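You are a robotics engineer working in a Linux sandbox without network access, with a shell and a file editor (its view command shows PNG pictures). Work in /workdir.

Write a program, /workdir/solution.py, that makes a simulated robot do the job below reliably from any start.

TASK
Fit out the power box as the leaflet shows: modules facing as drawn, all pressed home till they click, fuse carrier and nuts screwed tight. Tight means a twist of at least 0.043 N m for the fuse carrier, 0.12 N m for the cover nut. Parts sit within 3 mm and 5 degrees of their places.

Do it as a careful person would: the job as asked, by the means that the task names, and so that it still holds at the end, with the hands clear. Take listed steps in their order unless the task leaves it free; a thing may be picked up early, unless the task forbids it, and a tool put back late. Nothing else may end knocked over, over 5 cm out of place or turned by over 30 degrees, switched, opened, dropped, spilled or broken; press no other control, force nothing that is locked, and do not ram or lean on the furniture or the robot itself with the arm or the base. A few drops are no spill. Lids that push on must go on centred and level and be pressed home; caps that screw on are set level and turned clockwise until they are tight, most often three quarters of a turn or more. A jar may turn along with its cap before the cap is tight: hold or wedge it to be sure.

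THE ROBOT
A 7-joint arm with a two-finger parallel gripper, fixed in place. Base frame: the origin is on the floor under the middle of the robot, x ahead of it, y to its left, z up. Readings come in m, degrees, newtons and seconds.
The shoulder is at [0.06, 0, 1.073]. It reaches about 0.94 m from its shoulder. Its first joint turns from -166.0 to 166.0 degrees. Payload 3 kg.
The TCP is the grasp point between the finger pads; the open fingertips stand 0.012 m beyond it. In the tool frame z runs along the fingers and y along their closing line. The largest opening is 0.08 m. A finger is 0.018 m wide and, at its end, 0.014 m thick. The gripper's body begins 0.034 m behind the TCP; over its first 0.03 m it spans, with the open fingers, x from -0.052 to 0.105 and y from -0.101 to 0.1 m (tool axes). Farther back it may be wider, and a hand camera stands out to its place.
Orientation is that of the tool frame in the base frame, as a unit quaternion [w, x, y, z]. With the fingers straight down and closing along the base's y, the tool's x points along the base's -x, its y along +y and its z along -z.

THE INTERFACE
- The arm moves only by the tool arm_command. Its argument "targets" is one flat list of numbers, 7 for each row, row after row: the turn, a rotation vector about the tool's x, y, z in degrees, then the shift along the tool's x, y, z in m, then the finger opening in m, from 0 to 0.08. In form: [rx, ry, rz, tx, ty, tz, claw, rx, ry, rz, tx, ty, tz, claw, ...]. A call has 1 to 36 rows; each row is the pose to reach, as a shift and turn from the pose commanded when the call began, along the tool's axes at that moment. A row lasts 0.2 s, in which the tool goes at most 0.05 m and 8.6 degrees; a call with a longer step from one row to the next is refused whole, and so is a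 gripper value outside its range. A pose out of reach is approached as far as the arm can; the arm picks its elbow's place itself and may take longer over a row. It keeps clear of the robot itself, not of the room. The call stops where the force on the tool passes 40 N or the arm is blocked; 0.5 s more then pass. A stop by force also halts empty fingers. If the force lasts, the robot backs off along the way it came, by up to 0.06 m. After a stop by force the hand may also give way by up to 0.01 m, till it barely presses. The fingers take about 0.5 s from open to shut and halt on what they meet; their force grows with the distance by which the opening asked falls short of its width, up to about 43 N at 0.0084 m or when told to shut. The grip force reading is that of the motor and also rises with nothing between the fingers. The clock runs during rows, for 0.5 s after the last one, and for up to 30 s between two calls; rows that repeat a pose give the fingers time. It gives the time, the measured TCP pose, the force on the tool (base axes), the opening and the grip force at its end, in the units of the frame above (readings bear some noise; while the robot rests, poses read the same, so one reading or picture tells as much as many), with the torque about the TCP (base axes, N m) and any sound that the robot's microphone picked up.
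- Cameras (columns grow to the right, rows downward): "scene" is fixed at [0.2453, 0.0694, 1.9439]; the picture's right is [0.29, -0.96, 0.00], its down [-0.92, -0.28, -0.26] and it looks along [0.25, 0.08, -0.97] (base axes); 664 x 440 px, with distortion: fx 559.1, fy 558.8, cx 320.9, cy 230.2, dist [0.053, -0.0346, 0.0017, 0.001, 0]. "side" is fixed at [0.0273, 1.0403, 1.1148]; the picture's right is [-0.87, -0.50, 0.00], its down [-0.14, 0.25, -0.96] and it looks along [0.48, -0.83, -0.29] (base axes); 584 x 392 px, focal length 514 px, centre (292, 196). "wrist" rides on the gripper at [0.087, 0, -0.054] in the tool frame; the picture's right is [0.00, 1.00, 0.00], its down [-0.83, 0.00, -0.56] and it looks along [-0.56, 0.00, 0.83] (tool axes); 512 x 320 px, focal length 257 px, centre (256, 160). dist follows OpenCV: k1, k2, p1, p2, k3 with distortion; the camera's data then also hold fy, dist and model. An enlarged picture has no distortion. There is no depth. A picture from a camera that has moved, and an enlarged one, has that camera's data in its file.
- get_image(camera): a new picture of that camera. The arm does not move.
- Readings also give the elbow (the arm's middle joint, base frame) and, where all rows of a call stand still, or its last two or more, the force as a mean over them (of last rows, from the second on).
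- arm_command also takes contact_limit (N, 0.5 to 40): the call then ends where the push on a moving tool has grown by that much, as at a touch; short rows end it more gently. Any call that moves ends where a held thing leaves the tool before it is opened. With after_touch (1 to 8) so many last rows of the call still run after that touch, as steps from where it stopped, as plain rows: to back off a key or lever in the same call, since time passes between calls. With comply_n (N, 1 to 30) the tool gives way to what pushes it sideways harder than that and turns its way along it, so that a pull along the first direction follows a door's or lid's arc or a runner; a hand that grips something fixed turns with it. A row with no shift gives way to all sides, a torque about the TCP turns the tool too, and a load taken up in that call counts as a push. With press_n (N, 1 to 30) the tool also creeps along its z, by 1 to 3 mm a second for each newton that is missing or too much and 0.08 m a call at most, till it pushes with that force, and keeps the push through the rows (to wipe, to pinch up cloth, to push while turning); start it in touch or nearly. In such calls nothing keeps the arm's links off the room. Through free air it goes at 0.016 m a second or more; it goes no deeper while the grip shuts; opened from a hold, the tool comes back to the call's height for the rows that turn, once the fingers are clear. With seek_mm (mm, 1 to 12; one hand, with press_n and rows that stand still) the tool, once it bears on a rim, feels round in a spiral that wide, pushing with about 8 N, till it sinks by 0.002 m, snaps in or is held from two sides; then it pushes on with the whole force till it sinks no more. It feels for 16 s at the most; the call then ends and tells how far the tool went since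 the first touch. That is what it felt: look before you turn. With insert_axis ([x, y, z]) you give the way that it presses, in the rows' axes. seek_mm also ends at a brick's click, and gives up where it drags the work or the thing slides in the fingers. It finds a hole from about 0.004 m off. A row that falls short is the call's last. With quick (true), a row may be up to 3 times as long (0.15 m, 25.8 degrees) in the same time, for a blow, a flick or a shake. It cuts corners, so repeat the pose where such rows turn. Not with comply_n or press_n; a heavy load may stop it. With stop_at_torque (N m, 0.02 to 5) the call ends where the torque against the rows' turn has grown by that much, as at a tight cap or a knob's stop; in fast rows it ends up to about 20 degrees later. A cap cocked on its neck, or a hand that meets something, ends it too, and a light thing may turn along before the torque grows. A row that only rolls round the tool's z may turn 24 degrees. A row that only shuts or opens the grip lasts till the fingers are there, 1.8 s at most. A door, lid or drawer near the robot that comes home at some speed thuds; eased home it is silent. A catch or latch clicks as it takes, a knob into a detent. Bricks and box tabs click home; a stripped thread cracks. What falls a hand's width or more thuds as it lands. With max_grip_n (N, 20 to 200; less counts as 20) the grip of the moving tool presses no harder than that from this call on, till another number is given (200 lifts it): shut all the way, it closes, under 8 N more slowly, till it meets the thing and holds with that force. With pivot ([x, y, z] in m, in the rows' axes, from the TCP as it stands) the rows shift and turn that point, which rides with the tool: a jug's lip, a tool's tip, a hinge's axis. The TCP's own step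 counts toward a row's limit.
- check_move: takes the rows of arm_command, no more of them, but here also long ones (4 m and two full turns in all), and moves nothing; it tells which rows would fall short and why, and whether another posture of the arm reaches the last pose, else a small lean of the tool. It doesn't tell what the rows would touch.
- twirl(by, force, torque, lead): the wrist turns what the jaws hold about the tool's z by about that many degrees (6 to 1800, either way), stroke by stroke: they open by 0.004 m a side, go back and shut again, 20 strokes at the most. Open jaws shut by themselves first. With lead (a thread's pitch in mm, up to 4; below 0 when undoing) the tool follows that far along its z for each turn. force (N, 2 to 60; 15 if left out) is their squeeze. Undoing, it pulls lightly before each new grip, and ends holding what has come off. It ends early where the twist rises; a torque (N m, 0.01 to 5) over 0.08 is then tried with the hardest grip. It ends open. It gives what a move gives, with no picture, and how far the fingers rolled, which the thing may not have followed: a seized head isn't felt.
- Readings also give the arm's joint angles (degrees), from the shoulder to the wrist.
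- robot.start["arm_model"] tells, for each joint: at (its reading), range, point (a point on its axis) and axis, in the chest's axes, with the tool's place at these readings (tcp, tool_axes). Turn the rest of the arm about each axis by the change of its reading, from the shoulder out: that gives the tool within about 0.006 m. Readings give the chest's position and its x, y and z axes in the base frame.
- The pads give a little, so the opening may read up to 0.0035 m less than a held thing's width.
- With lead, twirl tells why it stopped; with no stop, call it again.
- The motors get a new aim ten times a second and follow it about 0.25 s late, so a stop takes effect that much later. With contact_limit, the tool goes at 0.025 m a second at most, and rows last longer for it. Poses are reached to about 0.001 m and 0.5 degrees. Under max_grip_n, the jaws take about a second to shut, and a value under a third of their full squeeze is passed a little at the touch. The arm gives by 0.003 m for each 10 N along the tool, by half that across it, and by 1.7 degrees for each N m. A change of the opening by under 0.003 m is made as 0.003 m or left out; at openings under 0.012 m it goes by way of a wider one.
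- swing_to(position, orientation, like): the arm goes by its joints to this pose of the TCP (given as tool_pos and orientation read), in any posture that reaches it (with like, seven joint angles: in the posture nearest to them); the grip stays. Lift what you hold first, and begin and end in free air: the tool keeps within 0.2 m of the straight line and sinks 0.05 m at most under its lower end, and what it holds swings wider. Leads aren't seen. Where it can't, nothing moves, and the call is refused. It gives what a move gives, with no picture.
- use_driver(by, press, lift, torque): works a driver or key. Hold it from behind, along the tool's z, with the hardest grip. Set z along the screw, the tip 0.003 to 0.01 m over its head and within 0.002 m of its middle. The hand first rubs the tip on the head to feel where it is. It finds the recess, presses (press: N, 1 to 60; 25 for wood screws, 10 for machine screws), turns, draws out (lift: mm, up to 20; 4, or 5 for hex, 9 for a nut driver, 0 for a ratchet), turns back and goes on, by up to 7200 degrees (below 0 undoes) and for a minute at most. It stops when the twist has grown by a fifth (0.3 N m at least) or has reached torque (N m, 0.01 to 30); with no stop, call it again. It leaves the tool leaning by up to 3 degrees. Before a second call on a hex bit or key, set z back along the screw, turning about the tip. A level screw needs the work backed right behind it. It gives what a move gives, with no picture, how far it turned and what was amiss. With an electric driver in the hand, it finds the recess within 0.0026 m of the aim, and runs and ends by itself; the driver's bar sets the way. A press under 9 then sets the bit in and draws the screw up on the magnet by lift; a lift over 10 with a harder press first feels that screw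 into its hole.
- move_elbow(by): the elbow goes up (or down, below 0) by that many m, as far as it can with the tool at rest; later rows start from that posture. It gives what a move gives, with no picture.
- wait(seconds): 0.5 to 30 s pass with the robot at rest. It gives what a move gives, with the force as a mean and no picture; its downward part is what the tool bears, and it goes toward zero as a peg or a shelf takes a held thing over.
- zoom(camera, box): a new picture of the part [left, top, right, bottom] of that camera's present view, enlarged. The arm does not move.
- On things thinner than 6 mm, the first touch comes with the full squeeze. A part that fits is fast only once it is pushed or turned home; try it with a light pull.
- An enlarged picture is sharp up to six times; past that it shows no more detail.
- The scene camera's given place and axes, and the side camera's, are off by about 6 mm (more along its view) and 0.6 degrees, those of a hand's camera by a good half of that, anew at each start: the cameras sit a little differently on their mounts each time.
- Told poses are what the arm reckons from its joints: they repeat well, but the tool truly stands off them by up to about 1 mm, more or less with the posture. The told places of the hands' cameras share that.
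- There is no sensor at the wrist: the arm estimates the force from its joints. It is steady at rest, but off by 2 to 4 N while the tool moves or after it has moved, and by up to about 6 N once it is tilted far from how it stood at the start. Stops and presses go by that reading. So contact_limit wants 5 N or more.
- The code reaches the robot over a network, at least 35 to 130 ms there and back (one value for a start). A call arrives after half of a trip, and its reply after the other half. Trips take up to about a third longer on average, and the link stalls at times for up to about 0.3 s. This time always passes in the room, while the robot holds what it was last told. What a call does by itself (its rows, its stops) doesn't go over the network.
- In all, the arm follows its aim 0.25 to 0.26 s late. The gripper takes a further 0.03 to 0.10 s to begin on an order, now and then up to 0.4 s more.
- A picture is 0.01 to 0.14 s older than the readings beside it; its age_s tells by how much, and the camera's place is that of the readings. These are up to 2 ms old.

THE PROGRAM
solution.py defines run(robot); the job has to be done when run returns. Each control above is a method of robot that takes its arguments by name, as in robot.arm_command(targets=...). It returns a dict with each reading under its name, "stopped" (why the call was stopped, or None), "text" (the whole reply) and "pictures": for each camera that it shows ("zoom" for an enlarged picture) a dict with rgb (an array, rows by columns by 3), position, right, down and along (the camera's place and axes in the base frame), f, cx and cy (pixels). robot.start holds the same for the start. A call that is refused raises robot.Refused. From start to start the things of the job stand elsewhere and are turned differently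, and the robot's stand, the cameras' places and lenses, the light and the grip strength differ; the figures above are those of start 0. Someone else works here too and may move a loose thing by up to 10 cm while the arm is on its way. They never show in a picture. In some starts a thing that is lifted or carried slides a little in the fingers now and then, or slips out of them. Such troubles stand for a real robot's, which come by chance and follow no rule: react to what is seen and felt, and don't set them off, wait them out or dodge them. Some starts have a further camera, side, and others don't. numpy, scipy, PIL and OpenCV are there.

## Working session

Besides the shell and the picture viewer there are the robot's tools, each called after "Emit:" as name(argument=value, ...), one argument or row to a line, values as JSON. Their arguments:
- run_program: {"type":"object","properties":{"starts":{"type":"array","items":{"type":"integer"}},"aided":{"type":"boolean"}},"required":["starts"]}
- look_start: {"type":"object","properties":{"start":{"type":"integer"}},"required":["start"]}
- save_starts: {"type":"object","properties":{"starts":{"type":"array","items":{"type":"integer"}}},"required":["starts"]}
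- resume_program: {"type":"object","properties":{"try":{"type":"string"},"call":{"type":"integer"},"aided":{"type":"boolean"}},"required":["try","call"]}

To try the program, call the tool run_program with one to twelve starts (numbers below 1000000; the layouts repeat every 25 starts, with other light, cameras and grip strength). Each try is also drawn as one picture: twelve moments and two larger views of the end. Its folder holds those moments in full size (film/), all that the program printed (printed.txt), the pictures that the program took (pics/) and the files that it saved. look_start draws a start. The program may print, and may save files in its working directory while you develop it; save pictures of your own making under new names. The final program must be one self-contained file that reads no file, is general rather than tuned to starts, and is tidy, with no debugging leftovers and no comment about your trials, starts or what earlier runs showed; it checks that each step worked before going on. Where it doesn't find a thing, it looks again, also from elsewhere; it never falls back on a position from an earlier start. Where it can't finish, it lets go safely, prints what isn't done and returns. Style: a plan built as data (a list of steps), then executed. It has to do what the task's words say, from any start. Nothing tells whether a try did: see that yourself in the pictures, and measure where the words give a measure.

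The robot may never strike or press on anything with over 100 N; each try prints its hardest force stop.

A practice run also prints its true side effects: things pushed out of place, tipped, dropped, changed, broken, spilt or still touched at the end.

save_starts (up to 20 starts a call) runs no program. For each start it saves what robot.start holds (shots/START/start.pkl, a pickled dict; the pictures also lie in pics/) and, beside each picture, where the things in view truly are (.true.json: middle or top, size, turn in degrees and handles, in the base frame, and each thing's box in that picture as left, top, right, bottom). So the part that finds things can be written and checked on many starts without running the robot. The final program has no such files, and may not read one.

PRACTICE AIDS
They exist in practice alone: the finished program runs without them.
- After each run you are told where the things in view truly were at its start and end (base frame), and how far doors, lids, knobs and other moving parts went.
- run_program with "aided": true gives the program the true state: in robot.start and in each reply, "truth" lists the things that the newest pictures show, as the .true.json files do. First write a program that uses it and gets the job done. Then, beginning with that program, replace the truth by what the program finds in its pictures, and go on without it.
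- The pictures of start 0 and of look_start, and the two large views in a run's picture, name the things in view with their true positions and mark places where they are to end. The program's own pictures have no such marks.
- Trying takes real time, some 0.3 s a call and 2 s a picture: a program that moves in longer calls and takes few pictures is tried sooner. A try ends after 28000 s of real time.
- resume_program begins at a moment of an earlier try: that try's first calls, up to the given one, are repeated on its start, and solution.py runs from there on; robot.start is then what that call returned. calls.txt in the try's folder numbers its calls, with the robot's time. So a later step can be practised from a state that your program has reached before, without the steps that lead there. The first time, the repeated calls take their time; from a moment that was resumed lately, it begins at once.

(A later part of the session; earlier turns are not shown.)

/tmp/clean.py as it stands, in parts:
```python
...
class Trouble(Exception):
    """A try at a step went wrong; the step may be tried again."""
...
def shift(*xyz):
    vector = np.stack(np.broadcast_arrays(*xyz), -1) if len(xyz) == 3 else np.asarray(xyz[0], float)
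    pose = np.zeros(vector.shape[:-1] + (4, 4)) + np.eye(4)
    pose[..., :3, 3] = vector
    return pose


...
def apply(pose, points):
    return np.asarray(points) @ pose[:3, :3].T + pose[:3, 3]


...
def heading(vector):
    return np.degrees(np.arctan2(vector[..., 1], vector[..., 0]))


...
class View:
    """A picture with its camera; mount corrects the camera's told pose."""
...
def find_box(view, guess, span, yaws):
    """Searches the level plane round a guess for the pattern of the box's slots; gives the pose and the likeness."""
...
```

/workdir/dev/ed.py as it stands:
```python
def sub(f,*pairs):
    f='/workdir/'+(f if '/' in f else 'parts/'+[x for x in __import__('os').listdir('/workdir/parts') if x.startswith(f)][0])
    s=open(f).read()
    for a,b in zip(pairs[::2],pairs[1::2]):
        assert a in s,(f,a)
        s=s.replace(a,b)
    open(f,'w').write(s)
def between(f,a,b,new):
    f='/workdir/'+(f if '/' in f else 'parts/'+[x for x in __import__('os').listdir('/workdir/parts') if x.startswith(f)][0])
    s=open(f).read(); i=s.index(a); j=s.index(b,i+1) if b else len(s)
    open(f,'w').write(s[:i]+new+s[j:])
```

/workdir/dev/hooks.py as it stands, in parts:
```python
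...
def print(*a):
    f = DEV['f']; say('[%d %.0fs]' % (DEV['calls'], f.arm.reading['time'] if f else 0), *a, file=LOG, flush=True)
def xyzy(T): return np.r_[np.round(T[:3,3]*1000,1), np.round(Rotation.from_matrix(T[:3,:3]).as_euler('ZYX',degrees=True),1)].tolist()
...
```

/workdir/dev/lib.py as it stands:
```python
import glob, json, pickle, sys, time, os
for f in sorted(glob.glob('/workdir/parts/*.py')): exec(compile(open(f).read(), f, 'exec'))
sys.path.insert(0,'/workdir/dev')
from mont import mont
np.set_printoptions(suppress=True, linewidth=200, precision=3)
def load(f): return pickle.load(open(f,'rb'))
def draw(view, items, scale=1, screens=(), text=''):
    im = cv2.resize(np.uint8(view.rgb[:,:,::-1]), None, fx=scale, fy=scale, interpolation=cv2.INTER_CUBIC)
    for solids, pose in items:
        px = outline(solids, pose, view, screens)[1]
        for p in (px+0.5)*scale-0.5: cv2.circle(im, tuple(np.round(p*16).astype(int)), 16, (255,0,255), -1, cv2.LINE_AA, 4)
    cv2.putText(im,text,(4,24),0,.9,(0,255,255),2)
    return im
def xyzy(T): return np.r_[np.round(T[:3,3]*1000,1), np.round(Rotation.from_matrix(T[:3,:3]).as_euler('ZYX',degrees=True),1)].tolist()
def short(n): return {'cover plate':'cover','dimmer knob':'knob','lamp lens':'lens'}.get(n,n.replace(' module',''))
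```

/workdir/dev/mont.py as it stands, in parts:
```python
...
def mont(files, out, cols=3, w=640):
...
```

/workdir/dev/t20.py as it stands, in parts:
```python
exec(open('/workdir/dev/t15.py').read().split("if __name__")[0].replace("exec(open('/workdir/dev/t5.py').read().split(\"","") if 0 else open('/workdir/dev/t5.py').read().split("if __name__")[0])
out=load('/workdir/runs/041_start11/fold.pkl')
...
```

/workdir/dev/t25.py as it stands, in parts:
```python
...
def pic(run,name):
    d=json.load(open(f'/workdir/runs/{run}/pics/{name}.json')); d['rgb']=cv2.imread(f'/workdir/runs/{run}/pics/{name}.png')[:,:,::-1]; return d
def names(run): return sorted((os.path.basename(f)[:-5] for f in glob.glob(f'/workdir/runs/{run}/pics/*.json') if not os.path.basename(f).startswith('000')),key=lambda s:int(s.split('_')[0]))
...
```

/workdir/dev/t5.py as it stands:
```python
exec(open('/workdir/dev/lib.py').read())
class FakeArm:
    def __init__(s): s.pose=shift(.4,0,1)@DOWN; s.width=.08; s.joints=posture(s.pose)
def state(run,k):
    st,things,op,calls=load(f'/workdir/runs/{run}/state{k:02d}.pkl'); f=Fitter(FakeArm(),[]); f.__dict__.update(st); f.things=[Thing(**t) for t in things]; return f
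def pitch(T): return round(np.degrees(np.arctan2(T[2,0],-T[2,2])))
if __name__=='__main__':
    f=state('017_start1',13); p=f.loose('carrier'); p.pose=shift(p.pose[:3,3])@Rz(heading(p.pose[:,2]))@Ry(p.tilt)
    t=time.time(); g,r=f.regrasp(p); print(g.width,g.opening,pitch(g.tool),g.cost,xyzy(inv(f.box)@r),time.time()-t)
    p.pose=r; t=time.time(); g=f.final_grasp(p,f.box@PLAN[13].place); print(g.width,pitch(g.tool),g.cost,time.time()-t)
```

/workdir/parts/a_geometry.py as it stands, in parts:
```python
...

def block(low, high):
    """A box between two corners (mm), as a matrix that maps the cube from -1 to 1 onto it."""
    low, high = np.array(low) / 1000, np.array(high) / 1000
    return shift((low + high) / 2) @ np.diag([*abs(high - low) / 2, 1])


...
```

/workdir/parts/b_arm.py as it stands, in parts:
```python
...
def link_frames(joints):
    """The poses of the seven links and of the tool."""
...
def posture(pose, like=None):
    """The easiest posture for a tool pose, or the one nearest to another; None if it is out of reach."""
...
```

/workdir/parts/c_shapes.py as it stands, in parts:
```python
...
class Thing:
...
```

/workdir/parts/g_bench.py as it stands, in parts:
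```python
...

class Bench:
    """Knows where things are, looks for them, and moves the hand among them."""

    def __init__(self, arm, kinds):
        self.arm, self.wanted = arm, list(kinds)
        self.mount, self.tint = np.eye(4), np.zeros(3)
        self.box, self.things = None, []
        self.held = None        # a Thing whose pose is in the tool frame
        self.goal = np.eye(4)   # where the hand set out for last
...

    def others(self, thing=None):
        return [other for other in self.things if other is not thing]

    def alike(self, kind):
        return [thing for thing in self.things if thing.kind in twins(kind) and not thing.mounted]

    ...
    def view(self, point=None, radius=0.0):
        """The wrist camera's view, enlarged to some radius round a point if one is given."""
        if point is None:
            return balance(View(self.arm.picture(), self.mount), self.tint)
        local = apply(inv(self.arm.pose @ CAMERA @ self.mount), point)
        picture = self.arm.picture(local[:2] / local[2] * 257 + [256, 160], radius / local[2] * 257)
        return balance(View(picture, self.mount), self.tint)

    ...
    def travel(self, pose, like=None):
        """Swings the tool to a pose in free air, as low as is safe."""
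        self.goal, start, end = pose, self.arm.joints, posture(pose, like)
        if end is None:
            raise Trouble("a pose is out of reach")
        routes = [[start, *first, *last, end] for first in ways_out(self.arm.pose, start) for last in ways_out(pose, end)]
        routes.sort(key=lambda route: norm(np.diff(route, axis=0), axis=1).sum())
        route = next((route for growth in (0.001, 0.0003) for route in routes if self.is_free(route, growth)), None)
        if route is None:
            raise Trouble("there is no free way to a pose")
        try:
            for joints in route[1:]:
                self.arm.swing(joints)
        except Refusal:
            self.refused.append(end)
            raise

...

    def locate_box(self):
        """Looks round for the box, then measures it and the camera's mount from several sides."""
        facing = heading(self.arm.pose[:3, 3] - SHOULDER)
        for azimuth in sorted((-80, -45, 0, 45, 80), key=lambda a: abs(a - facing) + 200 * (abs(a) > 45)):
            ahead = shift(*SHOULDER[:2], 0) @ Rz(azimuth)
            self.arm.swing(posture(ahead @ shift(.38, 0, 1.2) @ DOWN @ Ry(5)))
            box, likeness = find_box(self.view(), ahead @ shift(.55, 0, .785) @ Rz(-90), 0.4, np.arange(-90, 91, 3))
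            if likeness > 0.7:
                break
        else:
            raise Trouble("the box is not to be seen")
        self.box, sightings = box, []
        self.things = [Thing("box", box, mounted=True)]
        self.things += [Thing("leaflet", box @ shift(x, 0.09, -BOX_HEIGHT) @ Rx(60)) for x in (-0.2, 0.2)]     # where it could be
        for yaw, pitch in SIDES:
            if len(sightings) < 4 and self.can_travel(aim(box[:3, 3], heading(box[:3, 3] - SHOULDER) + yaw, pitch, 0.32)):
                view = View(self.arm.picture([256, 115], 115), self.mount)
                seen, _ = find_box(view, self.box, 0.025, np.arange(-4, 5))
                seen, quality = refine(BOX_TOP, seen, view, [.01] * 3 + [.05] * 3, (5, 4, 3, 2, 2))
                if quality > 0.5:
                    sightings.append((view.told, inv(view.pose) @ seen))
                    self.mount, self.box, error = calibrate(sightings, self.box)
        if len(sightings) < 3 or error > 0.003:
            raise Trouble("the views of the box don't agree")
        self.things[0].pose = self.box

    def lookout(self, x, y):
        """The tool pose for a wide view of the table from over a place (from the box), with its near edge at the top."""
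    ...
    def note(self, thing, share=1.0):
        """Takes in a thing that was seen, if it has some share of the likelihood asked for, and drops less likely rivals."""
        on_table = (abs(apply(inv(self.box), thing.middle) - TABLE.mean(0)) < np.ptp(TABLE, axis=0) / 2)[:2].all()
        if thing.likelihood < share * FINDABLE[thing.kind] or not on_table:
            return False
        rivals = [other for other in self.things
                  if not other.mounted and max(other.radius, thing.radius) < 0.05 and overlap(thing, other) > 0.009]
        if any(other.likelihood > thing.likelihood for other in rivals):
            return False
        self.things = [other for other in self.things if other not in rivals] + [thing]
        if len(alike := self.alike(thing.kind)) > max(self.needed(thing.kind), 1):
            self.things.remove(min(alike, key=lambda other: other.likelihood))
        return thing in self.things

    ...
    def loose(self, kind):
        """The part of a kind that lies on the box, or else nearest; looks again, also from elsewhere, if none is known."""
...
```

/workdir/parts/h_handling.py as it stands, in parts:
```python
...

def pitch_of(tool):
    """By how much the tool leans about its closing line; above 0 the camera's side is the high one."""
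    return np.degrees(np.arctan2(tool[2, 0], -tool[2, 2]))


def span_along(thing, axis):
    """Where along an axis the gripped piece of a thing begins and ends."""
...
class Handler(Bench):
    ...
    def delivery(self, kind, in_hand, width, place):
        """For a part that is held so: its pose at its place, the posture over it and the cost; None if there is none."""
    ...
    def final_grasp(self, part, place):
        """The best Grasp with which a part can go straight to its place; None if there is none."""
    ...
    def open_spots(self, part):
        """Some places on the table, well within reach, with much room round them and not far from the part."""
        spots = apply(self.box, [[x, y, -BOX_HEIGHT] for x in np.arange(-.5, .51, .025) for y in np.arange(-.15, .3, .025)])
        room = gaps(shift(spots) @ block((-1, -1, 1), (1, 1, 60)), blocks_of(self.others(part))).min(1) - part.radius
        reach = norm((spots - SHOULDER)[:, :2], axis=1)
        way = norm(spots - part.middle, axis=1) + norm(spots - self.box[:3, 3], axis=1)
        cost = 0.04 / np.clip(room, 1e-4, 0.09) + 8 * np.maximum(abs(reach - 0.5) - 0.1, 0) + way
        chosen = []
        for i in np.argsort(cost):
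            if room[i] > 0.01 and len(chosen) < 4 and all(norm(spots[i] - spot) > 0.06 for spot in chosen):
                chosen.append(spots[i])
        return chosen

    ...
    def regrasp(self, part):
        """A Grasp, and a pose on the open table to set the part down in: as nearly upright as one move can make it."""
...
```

Emit:
resume_program(
  try="044_start104",
  call=264,
)

```text
start 104: the program ran to its end; ended at 436 s after 0 calls; force stops 0; side effects: pb blank6 is still touched; picture: runs/045_start104/film.png
truly, at the start (base frame, m): cover plate middle [0.57, 0.171, 0.753], turned 131.0 degrees; socket module middle [0.187, 0.783, 0.756], turned -34.0 degrees; switch module middle [-0.055, 0.618, 0.75], turned -7.0 degrees; socket module middle [0.281, 0.639, 0.756], turned -109.0 degrees; switch module middle [0.164, 0.699, 0.75], turned 101.0 degrees; dimmer module middle [0.076, 0.763, 0.76], turned 89.0 degrees; fuse module middle [0.201, 0.568, 0.751], turned -32.0 degrees; blank module middle [0.028, 0.56, 0.75], turned -14.0 degrees; main switch module middle [0.104, 0.582, 0.75], turned 163.0 degrees; lamp module middle [0.248, 0.278, 0.751], turned 53.0 degrees; charger module middle [0.188, 0.47, 0.75], turned 23.0 degrees; charger module middle [0.186, 0.357, 0.75], turned -116.0 degrees; data module middle [0.117, 0.424, 0.75], turned 49.0 degrees; data module middle [-0.022, 0.501, 0.75], turned 19.0 degrees; dimmer knob middle [0.358, 0.171, 0.776], turned -135.0 degrees; lamp lens middle [0.39, 0.139, 0.774], turned -135.0 degrees
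truly, at the end (base frame, m): cover plate middle [0.57, 0.171, 0.753], turned 131.0 degrees; socket module middle [0.376, 0.447, 0.781], turned -45.0 degrees; switch module middle [0.352, 0.472, 0.783], turned -45.0 degrees; socket module middle [0.327, 0.496, 0.781], turned -45.0 degrees; switch module middle [0.401, 0.423, 0.783], turned -45.0 degrees; dimmer module middle [0.425, 0.398, 0.786], turned -45.0 degrees; fuse module middle [0.264, 0.449, 0.781], turned -45.0 degrees; blank module middle [0.037, 0.573, 0.841], turned -160.0 degrees; main switch module middle [0.104, 0.582, 0.75], turned 163.0 degrees; lamp module middle [0.248, 0.278, 0.751], turned 53.0 degrees; charger module middle [0.188, 0.47, 0.75], turned 23.0 degrees; charger module middle [0.186, 0.357, 0.75], turned -116.0 degrees; data module middle [0.117, 0.424, 0.75], turned 49.0 degrees; data module middle [-0.022, 0.501, 0.75], turned 19.0 degrees; dimmer knob middle [0.358, 0.171, 0.776], turned -135.0 degrees; lamp lens middle [0.39, 0.139, 0.774], turned -135.0 degrees
[0.032 0.584 0.849] [0.35 0.73 0.55 0.19] [74.3, 48.3, 37.4, 92.3, -57.1, 93.9, -122.0] 0.0451 None
```

Emit:
resume_program(
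  try="044_start104",
  call=265,
)

```text
start 104: the program ran to its end; ended at 439 s after 0 calls; force stops 0; side effects: pb blank6 is still touched; picture: runs/046_start104/film.png
truly, at the start (base frame, m): cover plate middle [0.57, 0.171, 0.753], turned 131.0 degrees; socket module middle [0.187, 0.783, 0.756], turned -34.0 degrees; switch module middle [-0.055, 0.618, 0.75], turned -7.0 degrees; socket module middle [0.281, 0.639, 0.756], turned -109.0 degrees; switch module middle [0.164, 0.699, 0.75], turned 101.0 degrees; dimmer module middle [0.076, 0.763, 0.76], turned 89.0 degrees; fuse module middle [0.201, 0.568, 0.751], turned -32.0 degrees; blank module middle [0.028, 0.56, 0.75], turned -14.0 degrees; main switch module middle [0.104, 0.582, 0.75], turned 163.0 degrees; lamp module middle [0.248, 0.278, 0.751], turned 53.0 degrees; charger module middle [0.188, 0.47, 0.75], turned 23.0 degrees; charger module middle [0.186, 0.357, 0.75], turned -116.0 degrees; data module middle [0.117, 0.424, 0.75], turned 49.0 degrees; data module middle [-0.022, 0.501, 0.75], turned 19.0 degrees; dimmer knob middle [0.358, 0.171, 0.776], turned -135.0 degrees; lamp lens middle [0.39, 0.139, 0.774], turned -135.0 degrees
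truly, at the end (base frame, m): cover plate middle [0.57, 0.171, 0.753], turned 131.0 degrees; socket module middle [0.376, 0.447, 0.781], turned -45.0 degrees; switch module middle [0.352, 0.472, 0.783], turned -45.0 degrees; socket module middle [0.327, 0.496, 0.781], turned -45.0 degrees; switch module middle [0.401, 0.423, 0.783], turned -45.0 degrees; dimmer module middle [0.425, 0.398, 0.786], turned -45.0 degrees; fuse module middle [0.264, 0.449, 0.781], turned -45.0 degrees; blank module middle [-0.023, 0.614, 0.967], turned 158.0 degrees; main switch module middle [0.104, 0.582, 0.75], turned 163.0 degrees; lamp module middle [0.248, 0.278, 0.751], turned 53.0 degrees; charger module middle [0.188, 0.47, 0.75], turned 23.0 degrees; charger module middle [0.186, 0.357, 0.75], turned -116.0 degrees; data module middle [0.117, 0.424, 0.75], turned 49.0 degrees; data module middle [-0.022, 0.501, 0.75], turned 19.0 degrees; dimmer knob middle [0.358, 0.171, 0.776], turned -135.0 degrees; lamp lens middle [0.39, 0.139, 0.774], turned -135.0 degrees
[-0.028  0.616  0.98 ] [ 0.09  0.87 -0.17  0.46] [103.8, 43.6, 10.7, 73.0, -44.0, 107.9, -40.1] 0.0451 None
```

```bash
cd /workdir; export OMP_NUM_THREADS=1; cat > dev/t26.py <<'E'
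_n=__name__; __name__="x"; exec(open("/workdir/dev/t25.py").read()); __name__=_n
run,box='044_start109',shift(.455,.455,.785)@Rz(-45)
N=[n for n in names(run) if 320<int(n.split('_')[0])<339]
for n in N:
    v=View(pic(run,n),np.eye(4)); print(n,xyzy(inv(box)@v.told@inv(CAMERA)))
mont([f'runs/{run}/pics/{n}.png' for n in N[-4:]],'v/a.png',2,500)
E
python dev/t26.py
```

```text
325_zoom [-96.2, -167.1, 60.8, 107.6, -15.0, 179.9]
328_zoom [-116.4, -155.8, 61.7, 23.5, -45.2, -179.9]
338_wrist [351.3, -97.6, 463.4, -90.0, -12.6, -179.9]
```

Emit:
resume_program(
  try="044_start109",
  call=292,
)

```text
start 109: the program ran to its end; ended at 500 s after 0 calls; force stops 0; side effects: pb fuse5 on the floor; picture: runs/047_start109/film.png
truly, at the start (base frame, m): cover plate middle [0.706, 0.244, 0.753], turned -39.0 degrees; socket module middle [0.211, 0.785, 0.756], turned -64.0 degrees; switch module middle [0.317, 0.439, 0.75], turned 115.0 degrees; socket module middle [0.085, 0.512, 0.756], turned -107.0 degrees; switch module middle [0.314, 0.301, 0.75], turned 41.0 degrees; dimmer module middle [0.26, 0.844, 0.76], turned -164.0 degrees; fuse module middle [0.3, 0.507, 0.751], turned -74.0 degrees; blank module middle [0.307, 0.603, 0.75], turned 157.0 degrees; main switch module middle [0.422, 0.654, 0.75], turned -14.0 degrees; lamp module middle [0.2, 0.513, 0.751], turned 161.0 degrees; charger module middle [0.16, 0.674, 0.75], turned -64.0 degrees; charger module middle [0.012, 0.726, 0.75], turned 148.0 degrees; data module middle [0.301, 0.704, 0.75], turned 36.0 degrees; data module middle [0.606, 0.51, 0.75], turned 72.0 degrees; dimmer knob middle [0.553, 0.193, 0.776], turned -135.0 degrees; lamp lens middle [0.584, 0.161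, 0.774], turned -135.0 degrees
truly, at the end (base frame, m): cover plate middle [0.706, 0.244, 0.753], turned -39.0 degrees; socket module middle [0.482, 0.482, 0.781], turned -45.0 degrees; switch module middle [0.458, 0.507, 0.783], turned -45.0 degrees; socket module middle [0.433, 0.531, 0.781], turned -45.0 degrees; switch module middle [0.507, 0.458, 0.783], turned -45.0 degrees; dimmer module middle [0.531, 0.433, 0.786], turned -45.0 degrees; fuse module middle [0.15, 0.278, 0.495], turned 52.0 degrees; blank module middle [0.307, 0.603, 0.75], turned 157.0 degrees; main switch module middle [0.422, 0.654, 0.75], turned -14.0 degrees; lamp module middle [0.2, 0.513, 0.751], turned 161.0 degrees; charger module middle [0.16, 0.674, 0.75], turned -64.0 degrees; charger module middle [0.012, 0.726, 0.75], turned 148.0 degrees; data module middle [0.301, 0.704, 0.75], turned 36.0 degrees; data module middle [0.606, 0.51, 0.75], turned 72.0 degrees; dimmer knob middle [0.553, 0.193, 0.776], turned -135.0 degrees; lamp lens middle [0.584, 0.161, 0.774], turned -135.0 degrees
[0.342 0.311 0.833] [-0.    0.94 -0.34 -0.  ] [47.1, 7.9, 0.8, 152.6, 1.8, 19.4, -93.8] 0.0 the held thing left the tool; the commanded pose is now the measured one
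```

```bash
cd /workdir; export OMP_NUM_THREADS=1; cat > dev/sim.py <<'E'
exec(open('/workdir/dev/t5.py').read().split("if __name__")[0])
class SimArm:
    def __init__(s): s.set(posture(shift(.4,0,1.1)@DOWN)); s.width=.08; s.path=[]; s.n=0
    def set(s,j): s.joints=j; s.pose=link_frames(j)[-1]
    def swing(s,j):
        s.path+=list(np.linspace(s.joints,j,int(abs(j-s.joints).max()/4)+3)); s.set(j); s.n+=1
def loss(f,part):
    p=apply(inv(f.box),part.middle); h=part.floor-f.table; m=.6*h
    d=np.array([p[1]+.255,.62-abs(p[0]),.85-norm((part.middle-SHOULDER)[:2])])
    return np.minimum(.5*np.exp(-d/m)/np.sqrt(1+1.6*np.maximum(d,0)/m),1),h
def simulate(run):
    f=state(run,0); f.arm=arm=SimArm(); out=[]
    for k,step in enumerate(PLAN):
        p=f.loose(step.kind) if f.alike(step.kind) else None
        if p is None: continue
        for i in range(6):
            t=time.time(); place=f.box@step.place; g,rest=f.final_grasp(p,place),None
            if g is None: g,rest=f.regrasp(p)
            arm.set(g.above); arm.width=g.width; f.things.remove(p); f.held=Thing(p.kind,inv(g.tool)@p.pose); arm.path=[]; arm.n=0
            try:
                if rest is None:
                    pose,above,_=f.delivery(p.kind,f.held.pose,g.width,place); f.travel(up(HOVER)@pose@inv(f.held.pose),above); q=Thing(p.kind,pose,mounted=True)
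                else: q=Thing(p.kind,rest,np.inf,studied=True); f.travel(up(HOVER)@rest@inv(f.held.pose))
            except Exception as e: print('   ',run,k,repr(e)); q=Thing(p.kind,place if rest is None else rest,np.inf,mounted=rest is None); arm.path=[g.above]
            L=[loss(f,Thing(p.kind,link_frames(j)[-1]@f.held.pose)) for j in arm.path]
            lift=loss(f,Thing(p.kind,up(.06)@p.pose))[0]
            out.append((k,rest is None,*np.mean([l[0] for l in L],0),lift.sum(),max(l[1] for l in L),arm.n,time.time()-t))
            f.held=None; arm.width=.08; f.things.append(q); p=q
            if rest is None: break
        else: print('    LOOP',run,k)
        f.wanted.remove(step.kind)
    return np.array(out,float)
RUNS=sorted(d.split('/')[-1] for d in glob.glob('/workdir/runs/04[23]_start*'))+['034_start79']
if __name__=='__main__':
    A=[]
    for run in RUNS[int(sys.argv[1])::int(sys.argv[2])]:
        A.append(simulate(run))
    a=np.vstack(A); a=a[a[:,0]<13]
    print('layouts',len(A),'carries/start %.1f'%(len(a)/len(A)))
    for name,b in (('all',a),('regrasp',a[a[:,1]==0]),('final',a[a[:,1]==1])):
        print(name,'loss%% near %.2f side %.2f reach %.2f | lift %.2f'%tuple(b[:,2:6].mean(0)*100),'hmax pct',np.percentile(b[:,6],[50,75,90,97,100]),'swings %.1f time %.1f'%tuple(b[:,7:].mean(0)))
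E
time python dev/sim.py 0 2
```

```text
layouts 13 carries/start 27.5
all loss% near 1.16 side 0.12 reach 0.84 | lift 2.83 hmax pct [0.115 0.115 0.14  0.21  0.29 ] swings 1.1 time 0.7
regrasp loss% near 1.52 side 0.20 reach 1.33 | lift 4.61 hmax pct [0.09  0.097 0.21  0.21  0.29 ] swings 1.2 time 1.3
final loss% near 0.76 side 0.03 reach 0.30 | lift 0.83 hmax pct [0.115 0.115 0.115 0.116 0.235] swings 1.0 time 0.1
real	5m25.592s
user	5m20.167s
sys	0m4.989s
```

```bash
cd /workdir; export OMP_NUM_THREADS=1; rm -rf /tmp/parts_v1; cp -r parts /tmp/parts_v1; python - <<'E'
exec(open('dev/ed.py').read())
sub('h_','''def pitch_of(tool):
    """By how much the tool leans about its closing line; above 0 the camera's side is the high one."""
    return np.degrees(np.arctan2(tool[2, 0], -tool[2, 2]))


''','')
sub('a_','''def block(low''','''def pitch_of(tool):
    """By how much the tool leans about its closing line; above 0 the camera's side is the high one."""
    return np.degrees(np.arctan2(tool[2, 0], -tool[2, 2]))


def block(low''')
sub('g_','''class Bench:''','''def level_route(start, end, lift):
    """Postures from one to another that keep the tool straight and level, some lift higher; None if there are none."""
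    route, first, last = [start], link_frames(start)[-1], link_frames(end)[-1]
    for share in np.linspace(0, 1, int(abs(end - start).max() / 45) + 3)[1:-1]:
        joints = start + share * (end - start)
        yaw, pitch = heading(link_frames(joints)[-1][:, 1]) - 90, pitch_of(first) + share * (pitch_of(last) - pitch_of(first))
        route.append(posture(up(lift) @ shift((first + share * (last - first))[:3, 3]) @ Rz(yaw) @ DOWN @ Ry(pitch), joints))
        if route[-1] is None:
            return None
    return route + [end]


class Bench:''',
'''        routes.sort(key=lambda route: norm(np.diff(route, axis=0), axis=1).sum())
''','''        routes.sort(key=lambda route: norm(np.diff(route, axis=0), axis=1).sum())
        if self.held:       # what falls from higher up bounces farther
            routes[1:1] = filter(None, (level_route(start, end, lift) for lift in (0, 0.025, 0.05)))
''')
sub('dev/sim.py','.85-norm','.9-norm')
E
time python dev/sim.py 0 2
```

```text
layouts 13 carries/start 27.5
all loss% near 0.99 side 0.07 reach 0.21 | lift 1.16 hmax pct [0.097 0.115 0.115 0.115 0.218] swings 1.3 time 0.8
regrasp loss% near 1.20 side 0.11 reach 0.29 | lift 1.54 hmax pct [0.09  0.09  0.093 0.103 0.218] swings 1.5 time 1.4
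final loss% near 0.76 side 0.03 reach 0.12 | lift 0.72 hmax pct [0.115 0.115 0.115 0.116 0.117] swings 1.0 time 0.1
real	5m38.828s
user	5m31.998s
sys	0m5.105s
```

```bash
cd /workdir; export OMP_NUM_THREADS=1; python - <<'E'
exec(open('dev/ed.py').read())
sub('h_','''        """Some places on the table, well within reach, with much room round them and not far from the part."""''',
'''        """Some places well within reach and the table's edges, with much room round them and not far from the part."""''',
'''        cost = 0.04 / np.clip(room, 1e-4, 0.09) + 8 * np.maximum(abs(reach - 0.5) - 0.1, 0) + way
''','''        cost = 0.04 / np.clip(room, 1e-4, 0.09) + 8 * np.maximum(abs(reach - 0.5) - 0.1, 0) + way
        cost += 6 * np.exp(-self.margin(spots) / 0.06)
''')
sub('g_','''    def others(self, thing=None):''','''    def margin(self, points):
        """How far some points are within the table's edges."""
        return (np.ptp(TABLE, axis=0) / 2 - abs(apply(inv(self.box), points) - TABLE.mean(0)))[..., :2].min(-1)

    def others(self, thing=None):''',
'''        on_table = (abs(apply(inv(self.box), thing.middle) - TABLE.mean(0)) < np.ptp(TABLE, axis=0) / 2)[:2].all()
        if thing.likelihood < share * FINDABLE[thing.kind] or not on_table:''',
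'''        if thing.likelihood < share * FINDABLE[thing.kind] or self.margin(thing.middle) < 0:''')
E
time python dev/sim.py 0 2
```

```text
layouts 13 carries/start 27.5
all loss% near 0.53 side 0.05 reach 0.23 | lift 0.98 hmax pct [0.098 0.115 0.115 0.116 0.21 ] swings 1.3 time 0.8
regrasp loss% near 0.54 side 0.07 reach 0.31 | lift 1.47 hmax pct [0.09  0.09  0.093 0.11  0.21 ] swings 1.6 time 1.4
final loss% near 0.51 side 0.02 reach 0.13 | lift 0.43 hmax pct [0.115 0.115 0.115 0.116 0.117] swings 1.0 time 0.1
real	5m36.124s
user	5m28.186s
sys	0m5.555s
```

```bash
cd /workdir; export OMP_NUM_THREADS=1; cat > dev/t27.py <<'E'
_n=__name__; __name__="x"; exec(open("/workdir/dev/t25.py").read()); __name__=_n
boxes={}
for f in glob.glob('runs/0[34][0234]_start*/log.txt'):
    l=next(l for l in open(f) if '] box [' in l); b=eval(l[l.index('box')+4:l.index('mount')]); boxes[int(f.split('start')[1].split('/')[0])%25]=np.array(b[:2])/1000
T,F=[],[]
for d in sorted(glob.glob('runs/0[34][0234]_start*')):
    run=d[5:]; b=boxes[int(run.split('start')[1])%25]
    for n in names(run):
        if 'wrist' not in n: break
        v=View(pic(run,n),np.eye(4)); az=heading(v.eye-SHOULDER); ahead=shift(*SHOULDER[:2],0)@Rz(round(az/5)*5)
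        box,l=find_box(v,ahead@shift(.55,0,.785)@Rz(-90),0.4,np.arange(-90,91,3))
        (T if norm(box[:2,3]-b)<.04 else F).append(round(l,2))
print('true',sorted(T)); print('false',sorted(F))
E
time python dev/t27.py
```

```text
Traceback (most recent call last):
  File "/workdir/dev/t27.py", line 4, in <module>
    l=next(l for l in open(f) if '] box [' in l); b=eval(l[l.index('box')+4:l.index('mount')]); boxes[int(f.split('start')[1].split('/')[0])%25]=np.array(b[:2])/1000
StopIteration

real	0m0.414s
user	0m0.311s
sys	0m0.061s
```

```bash
cd /workdir; export OMP_NUM_THREADS=1; sed -i "s#glob.glob('runs/0\[34\]\[0234\]_start\*/log.txt')#glob.glob('runs/04[23]_start*/log.txt')+['runs/034_start79/log.txt']#; s#glob.glob('runs/0\[34\]\[0234\]_start\*')#glob.glob('runs/03[024]_start*')+glob.glob('runs/04[234]_start*')#" dev/t27.py; time python dev/t27.py
```

```text
true [0.54, 0.55, 0.68, 0.74, 0.79, 0.79, 0.79, 0.8, 0.8, 0.8, 0.8, 0.81, 0.81, 0.81, 0.81, 0.81, 0.81, 0.81, 0.81, 0.81, 0.81, 0.81, 0.81, 0.81, 0.81, 0.81, 0.82, 0.82, 0.82, 0.82, 0.82, 0.82, 0.82, 0.82, 0.82, 0.82, 0.82, 0.83, 0.83, 0.83, 0.83, 0.83, 0.83, 0.83, 0.83, 0.83, 0.83, 0.83, 0.84, 0.84, 0.84, 0.84, 0.84, 0.84, 0.84, 0.84, 0.84, 0.85, 0.85, 0.85, 0.85, 0.85, 0.85, 0.85, 0.86, 0.86, 0.86, 0.86, 0.86, 0.87, 0.87, 0.87, 0.89]
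false [0.41, 0.44, 0.47, 0.48, 0.51, 0.53, 0.53, 0.61, 0.66, 0.67, 0.71, 0.74]
real	0m31.208s
user	0m29.664s
sys	0m3.474s
```

```bash
cd /workdir; export OMP_NUM_THREADS=1; python - <<'E'
exec(open('dev/ed.py').read())
between('g_','    def locate_box(self):','        self.things = [Thing("box", box, mounted=True)]','''    def locate_box(self):
        """Looks round for what is most like the box; the cover, with its two windows, is much like it from afar."""
        facing, found = heading(self.arm.pose[:3, 3] - SHOULDER), []
        for azimuth in sorted((-80, -45, 0, 45, 80), key=lambda a: abs(a - facing) + 200 * (abs(a) > 45)):
            if abs(azimuth) <= 45 or all(likeness < 0.77 for _, likeness in found):
                ahead = shift(*SHOULDER[:2], 0) @ Rz(azimuth)
                self.arm.swing(posture(ahead @ shift(.38, 0, 1.2) @ DOWN @ Ry(5)))
                found.append(find_box(self.view(), ahead @ shift(.55, 0, .785) @ Rz(-90), 0.4, np.arange(-90, 91, 3)))
        if not any(self.measure_box(box) for box, likeness in sorted(found, key=lambda hit: -hit[1]) if likeness > 0.6):
            raise Trouble("the box is not to be found")

    def measure_box(self, box):
        """Measures the box and the camera's mount from several sides; tells whether the views agree."""
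        self.box, self.mount, sightings = box, np.eye(4), []
''')
sub('g_','''        if len(sightings) < 3 or error > 0.003:
            raise Trouble("the views of the box don't agree")
        self.things[0].pose = self.box
''','''        self.things[0].pose = self.box
        return len(sightings) >= 3 and error < 0.003
''')
E
sed -n '/def locate_box/,/def lookout/p' parts/g_bench.py; (time python dev/sim.py 1 2) 2>&1 | tail -9
```

```text
    def locate_box(self):
        """Looks round for what is most like the box; the cover, with its two windows, is much like it from afar."""
        facing, found = heading(self.arm.pose[:3, 3] - SHOULDER), []
        for azimuth in sorted((-80, -45, 0, 45, 80), key=lambda a: abs(a - facing) + 200 * (abs(a) > 45)):
            if abs(azimuth) <= 45 or all(likeness < 0.77 for _, likeness in found):
                ahead = shift(*SHOULDER[:2], 0) @ Rz(azimuth)
                self.arm.swing(posture(ahead @ shift(.38, 0, 1.2) @ DOWN @ Ry(5)))
                found.append(find_box(self.view(), ahead @ shift(.55, 0, .785) @ Rz(-90), 0.4, np.arange(-90, 91, 3)))
        if not any(self.measure_box(box) for box, likeness in sorted(found, key=lambda hit: -hit[1]) if likeness > 0.6):
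            raise Trouble("the box is not to be found")

    def measure_box(self, box):
        """Measures the box and the camera's mount from several sides; tells whether the views agree."""
        self.box, self.mount, sightings = box, np.eye(4), []
        self.things = [Thing("box", box, mounted=True)]
        self.things += [Thing("leaflet", box @ shift(x, 0.09, -BOX_HEIGHT) @ Rx(60)) for x in (-0.2, 0.2)]     # where it could be
        for yaw, pitch in SIDES:
            if len(sightings) < 4 and self.can_travel(aim(box[:3, 3], heading(box[:3, 3] - SHOULDER) + yaw, pitch, 0.32)):
                view = View(self.arm.picture([256, 115], 115), self.mount)
                seen, _ = find_box(view, self.box, 0.025, np.arange(-4, 5))
                seen, quality = refine(BOX_TOP, seen, view, [.01] * 3 + [.05] * 3, (5, 4, 3, 2, 2))
                if quality > 0.5:
                    sightings.append((view.told, inv(view.pose) @ seen))
                    self.mount, self.box, error = calibrate(sightings, self.box)
        self.things[0].pose = self.box
        return len(sightings) >= 3 and error < 0.003

    def lookout(self, x, y):
layouts 12 carries/start 27.5
all loss% near 0.53 side 0.05 reach 0.23 | lift 1.04 hmax pct [0.096 0.115 0.115 0.115 0.142] swings 1.3 time 0.6
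regrasp loss% near 0.62 side 0.07 reach 0.33 | lift 1.81 hmax pct [0.09  0.09  0.093 0.106 0.142] swings 1.6 time 1.1
final loss% near 0.43 side 0.02 reach 0.13 | lift 0.19 hmax pct [0.115 0.115 0.115 0.115 0.136] swings 1.1 time 0.1

real	4m30.114s
user	4m25.771s
sys	0m4.203s
```

```bash
cd /workdir && ls && cat mk.sh && wc -l parts/*.py && cat solution.py
```

```text
dev
mk.sh
parts
pics
runs
shots
solution.py
start0
v
#!/bin/bash
# mk.sh [extra files...]: development build
cd /workdir; cat parts/*.py dev/hooks.py "$@" > solution.py; python -c "compile(open('solution.py').read(),'s','exec')"
  112 parts/a_geometry.py
   62 parts/b_arm.py
  176 parts/c_shapes.py
  167 parts/d_vision.py
  237 parts/e_recognise.py
  130 parts/f_hand.py
  301 parts/g_bench.py
  324 parts/h_handling.py
  218 parts/i_fitting.py
 1727 total
import numpy as np
def run(robot):
    s = robot.start
    print(np.round(s['tool_pos'], 3), np.round(s['orientation'], 2), s['joint angles'], s['width'], s.get('stopped'))
```

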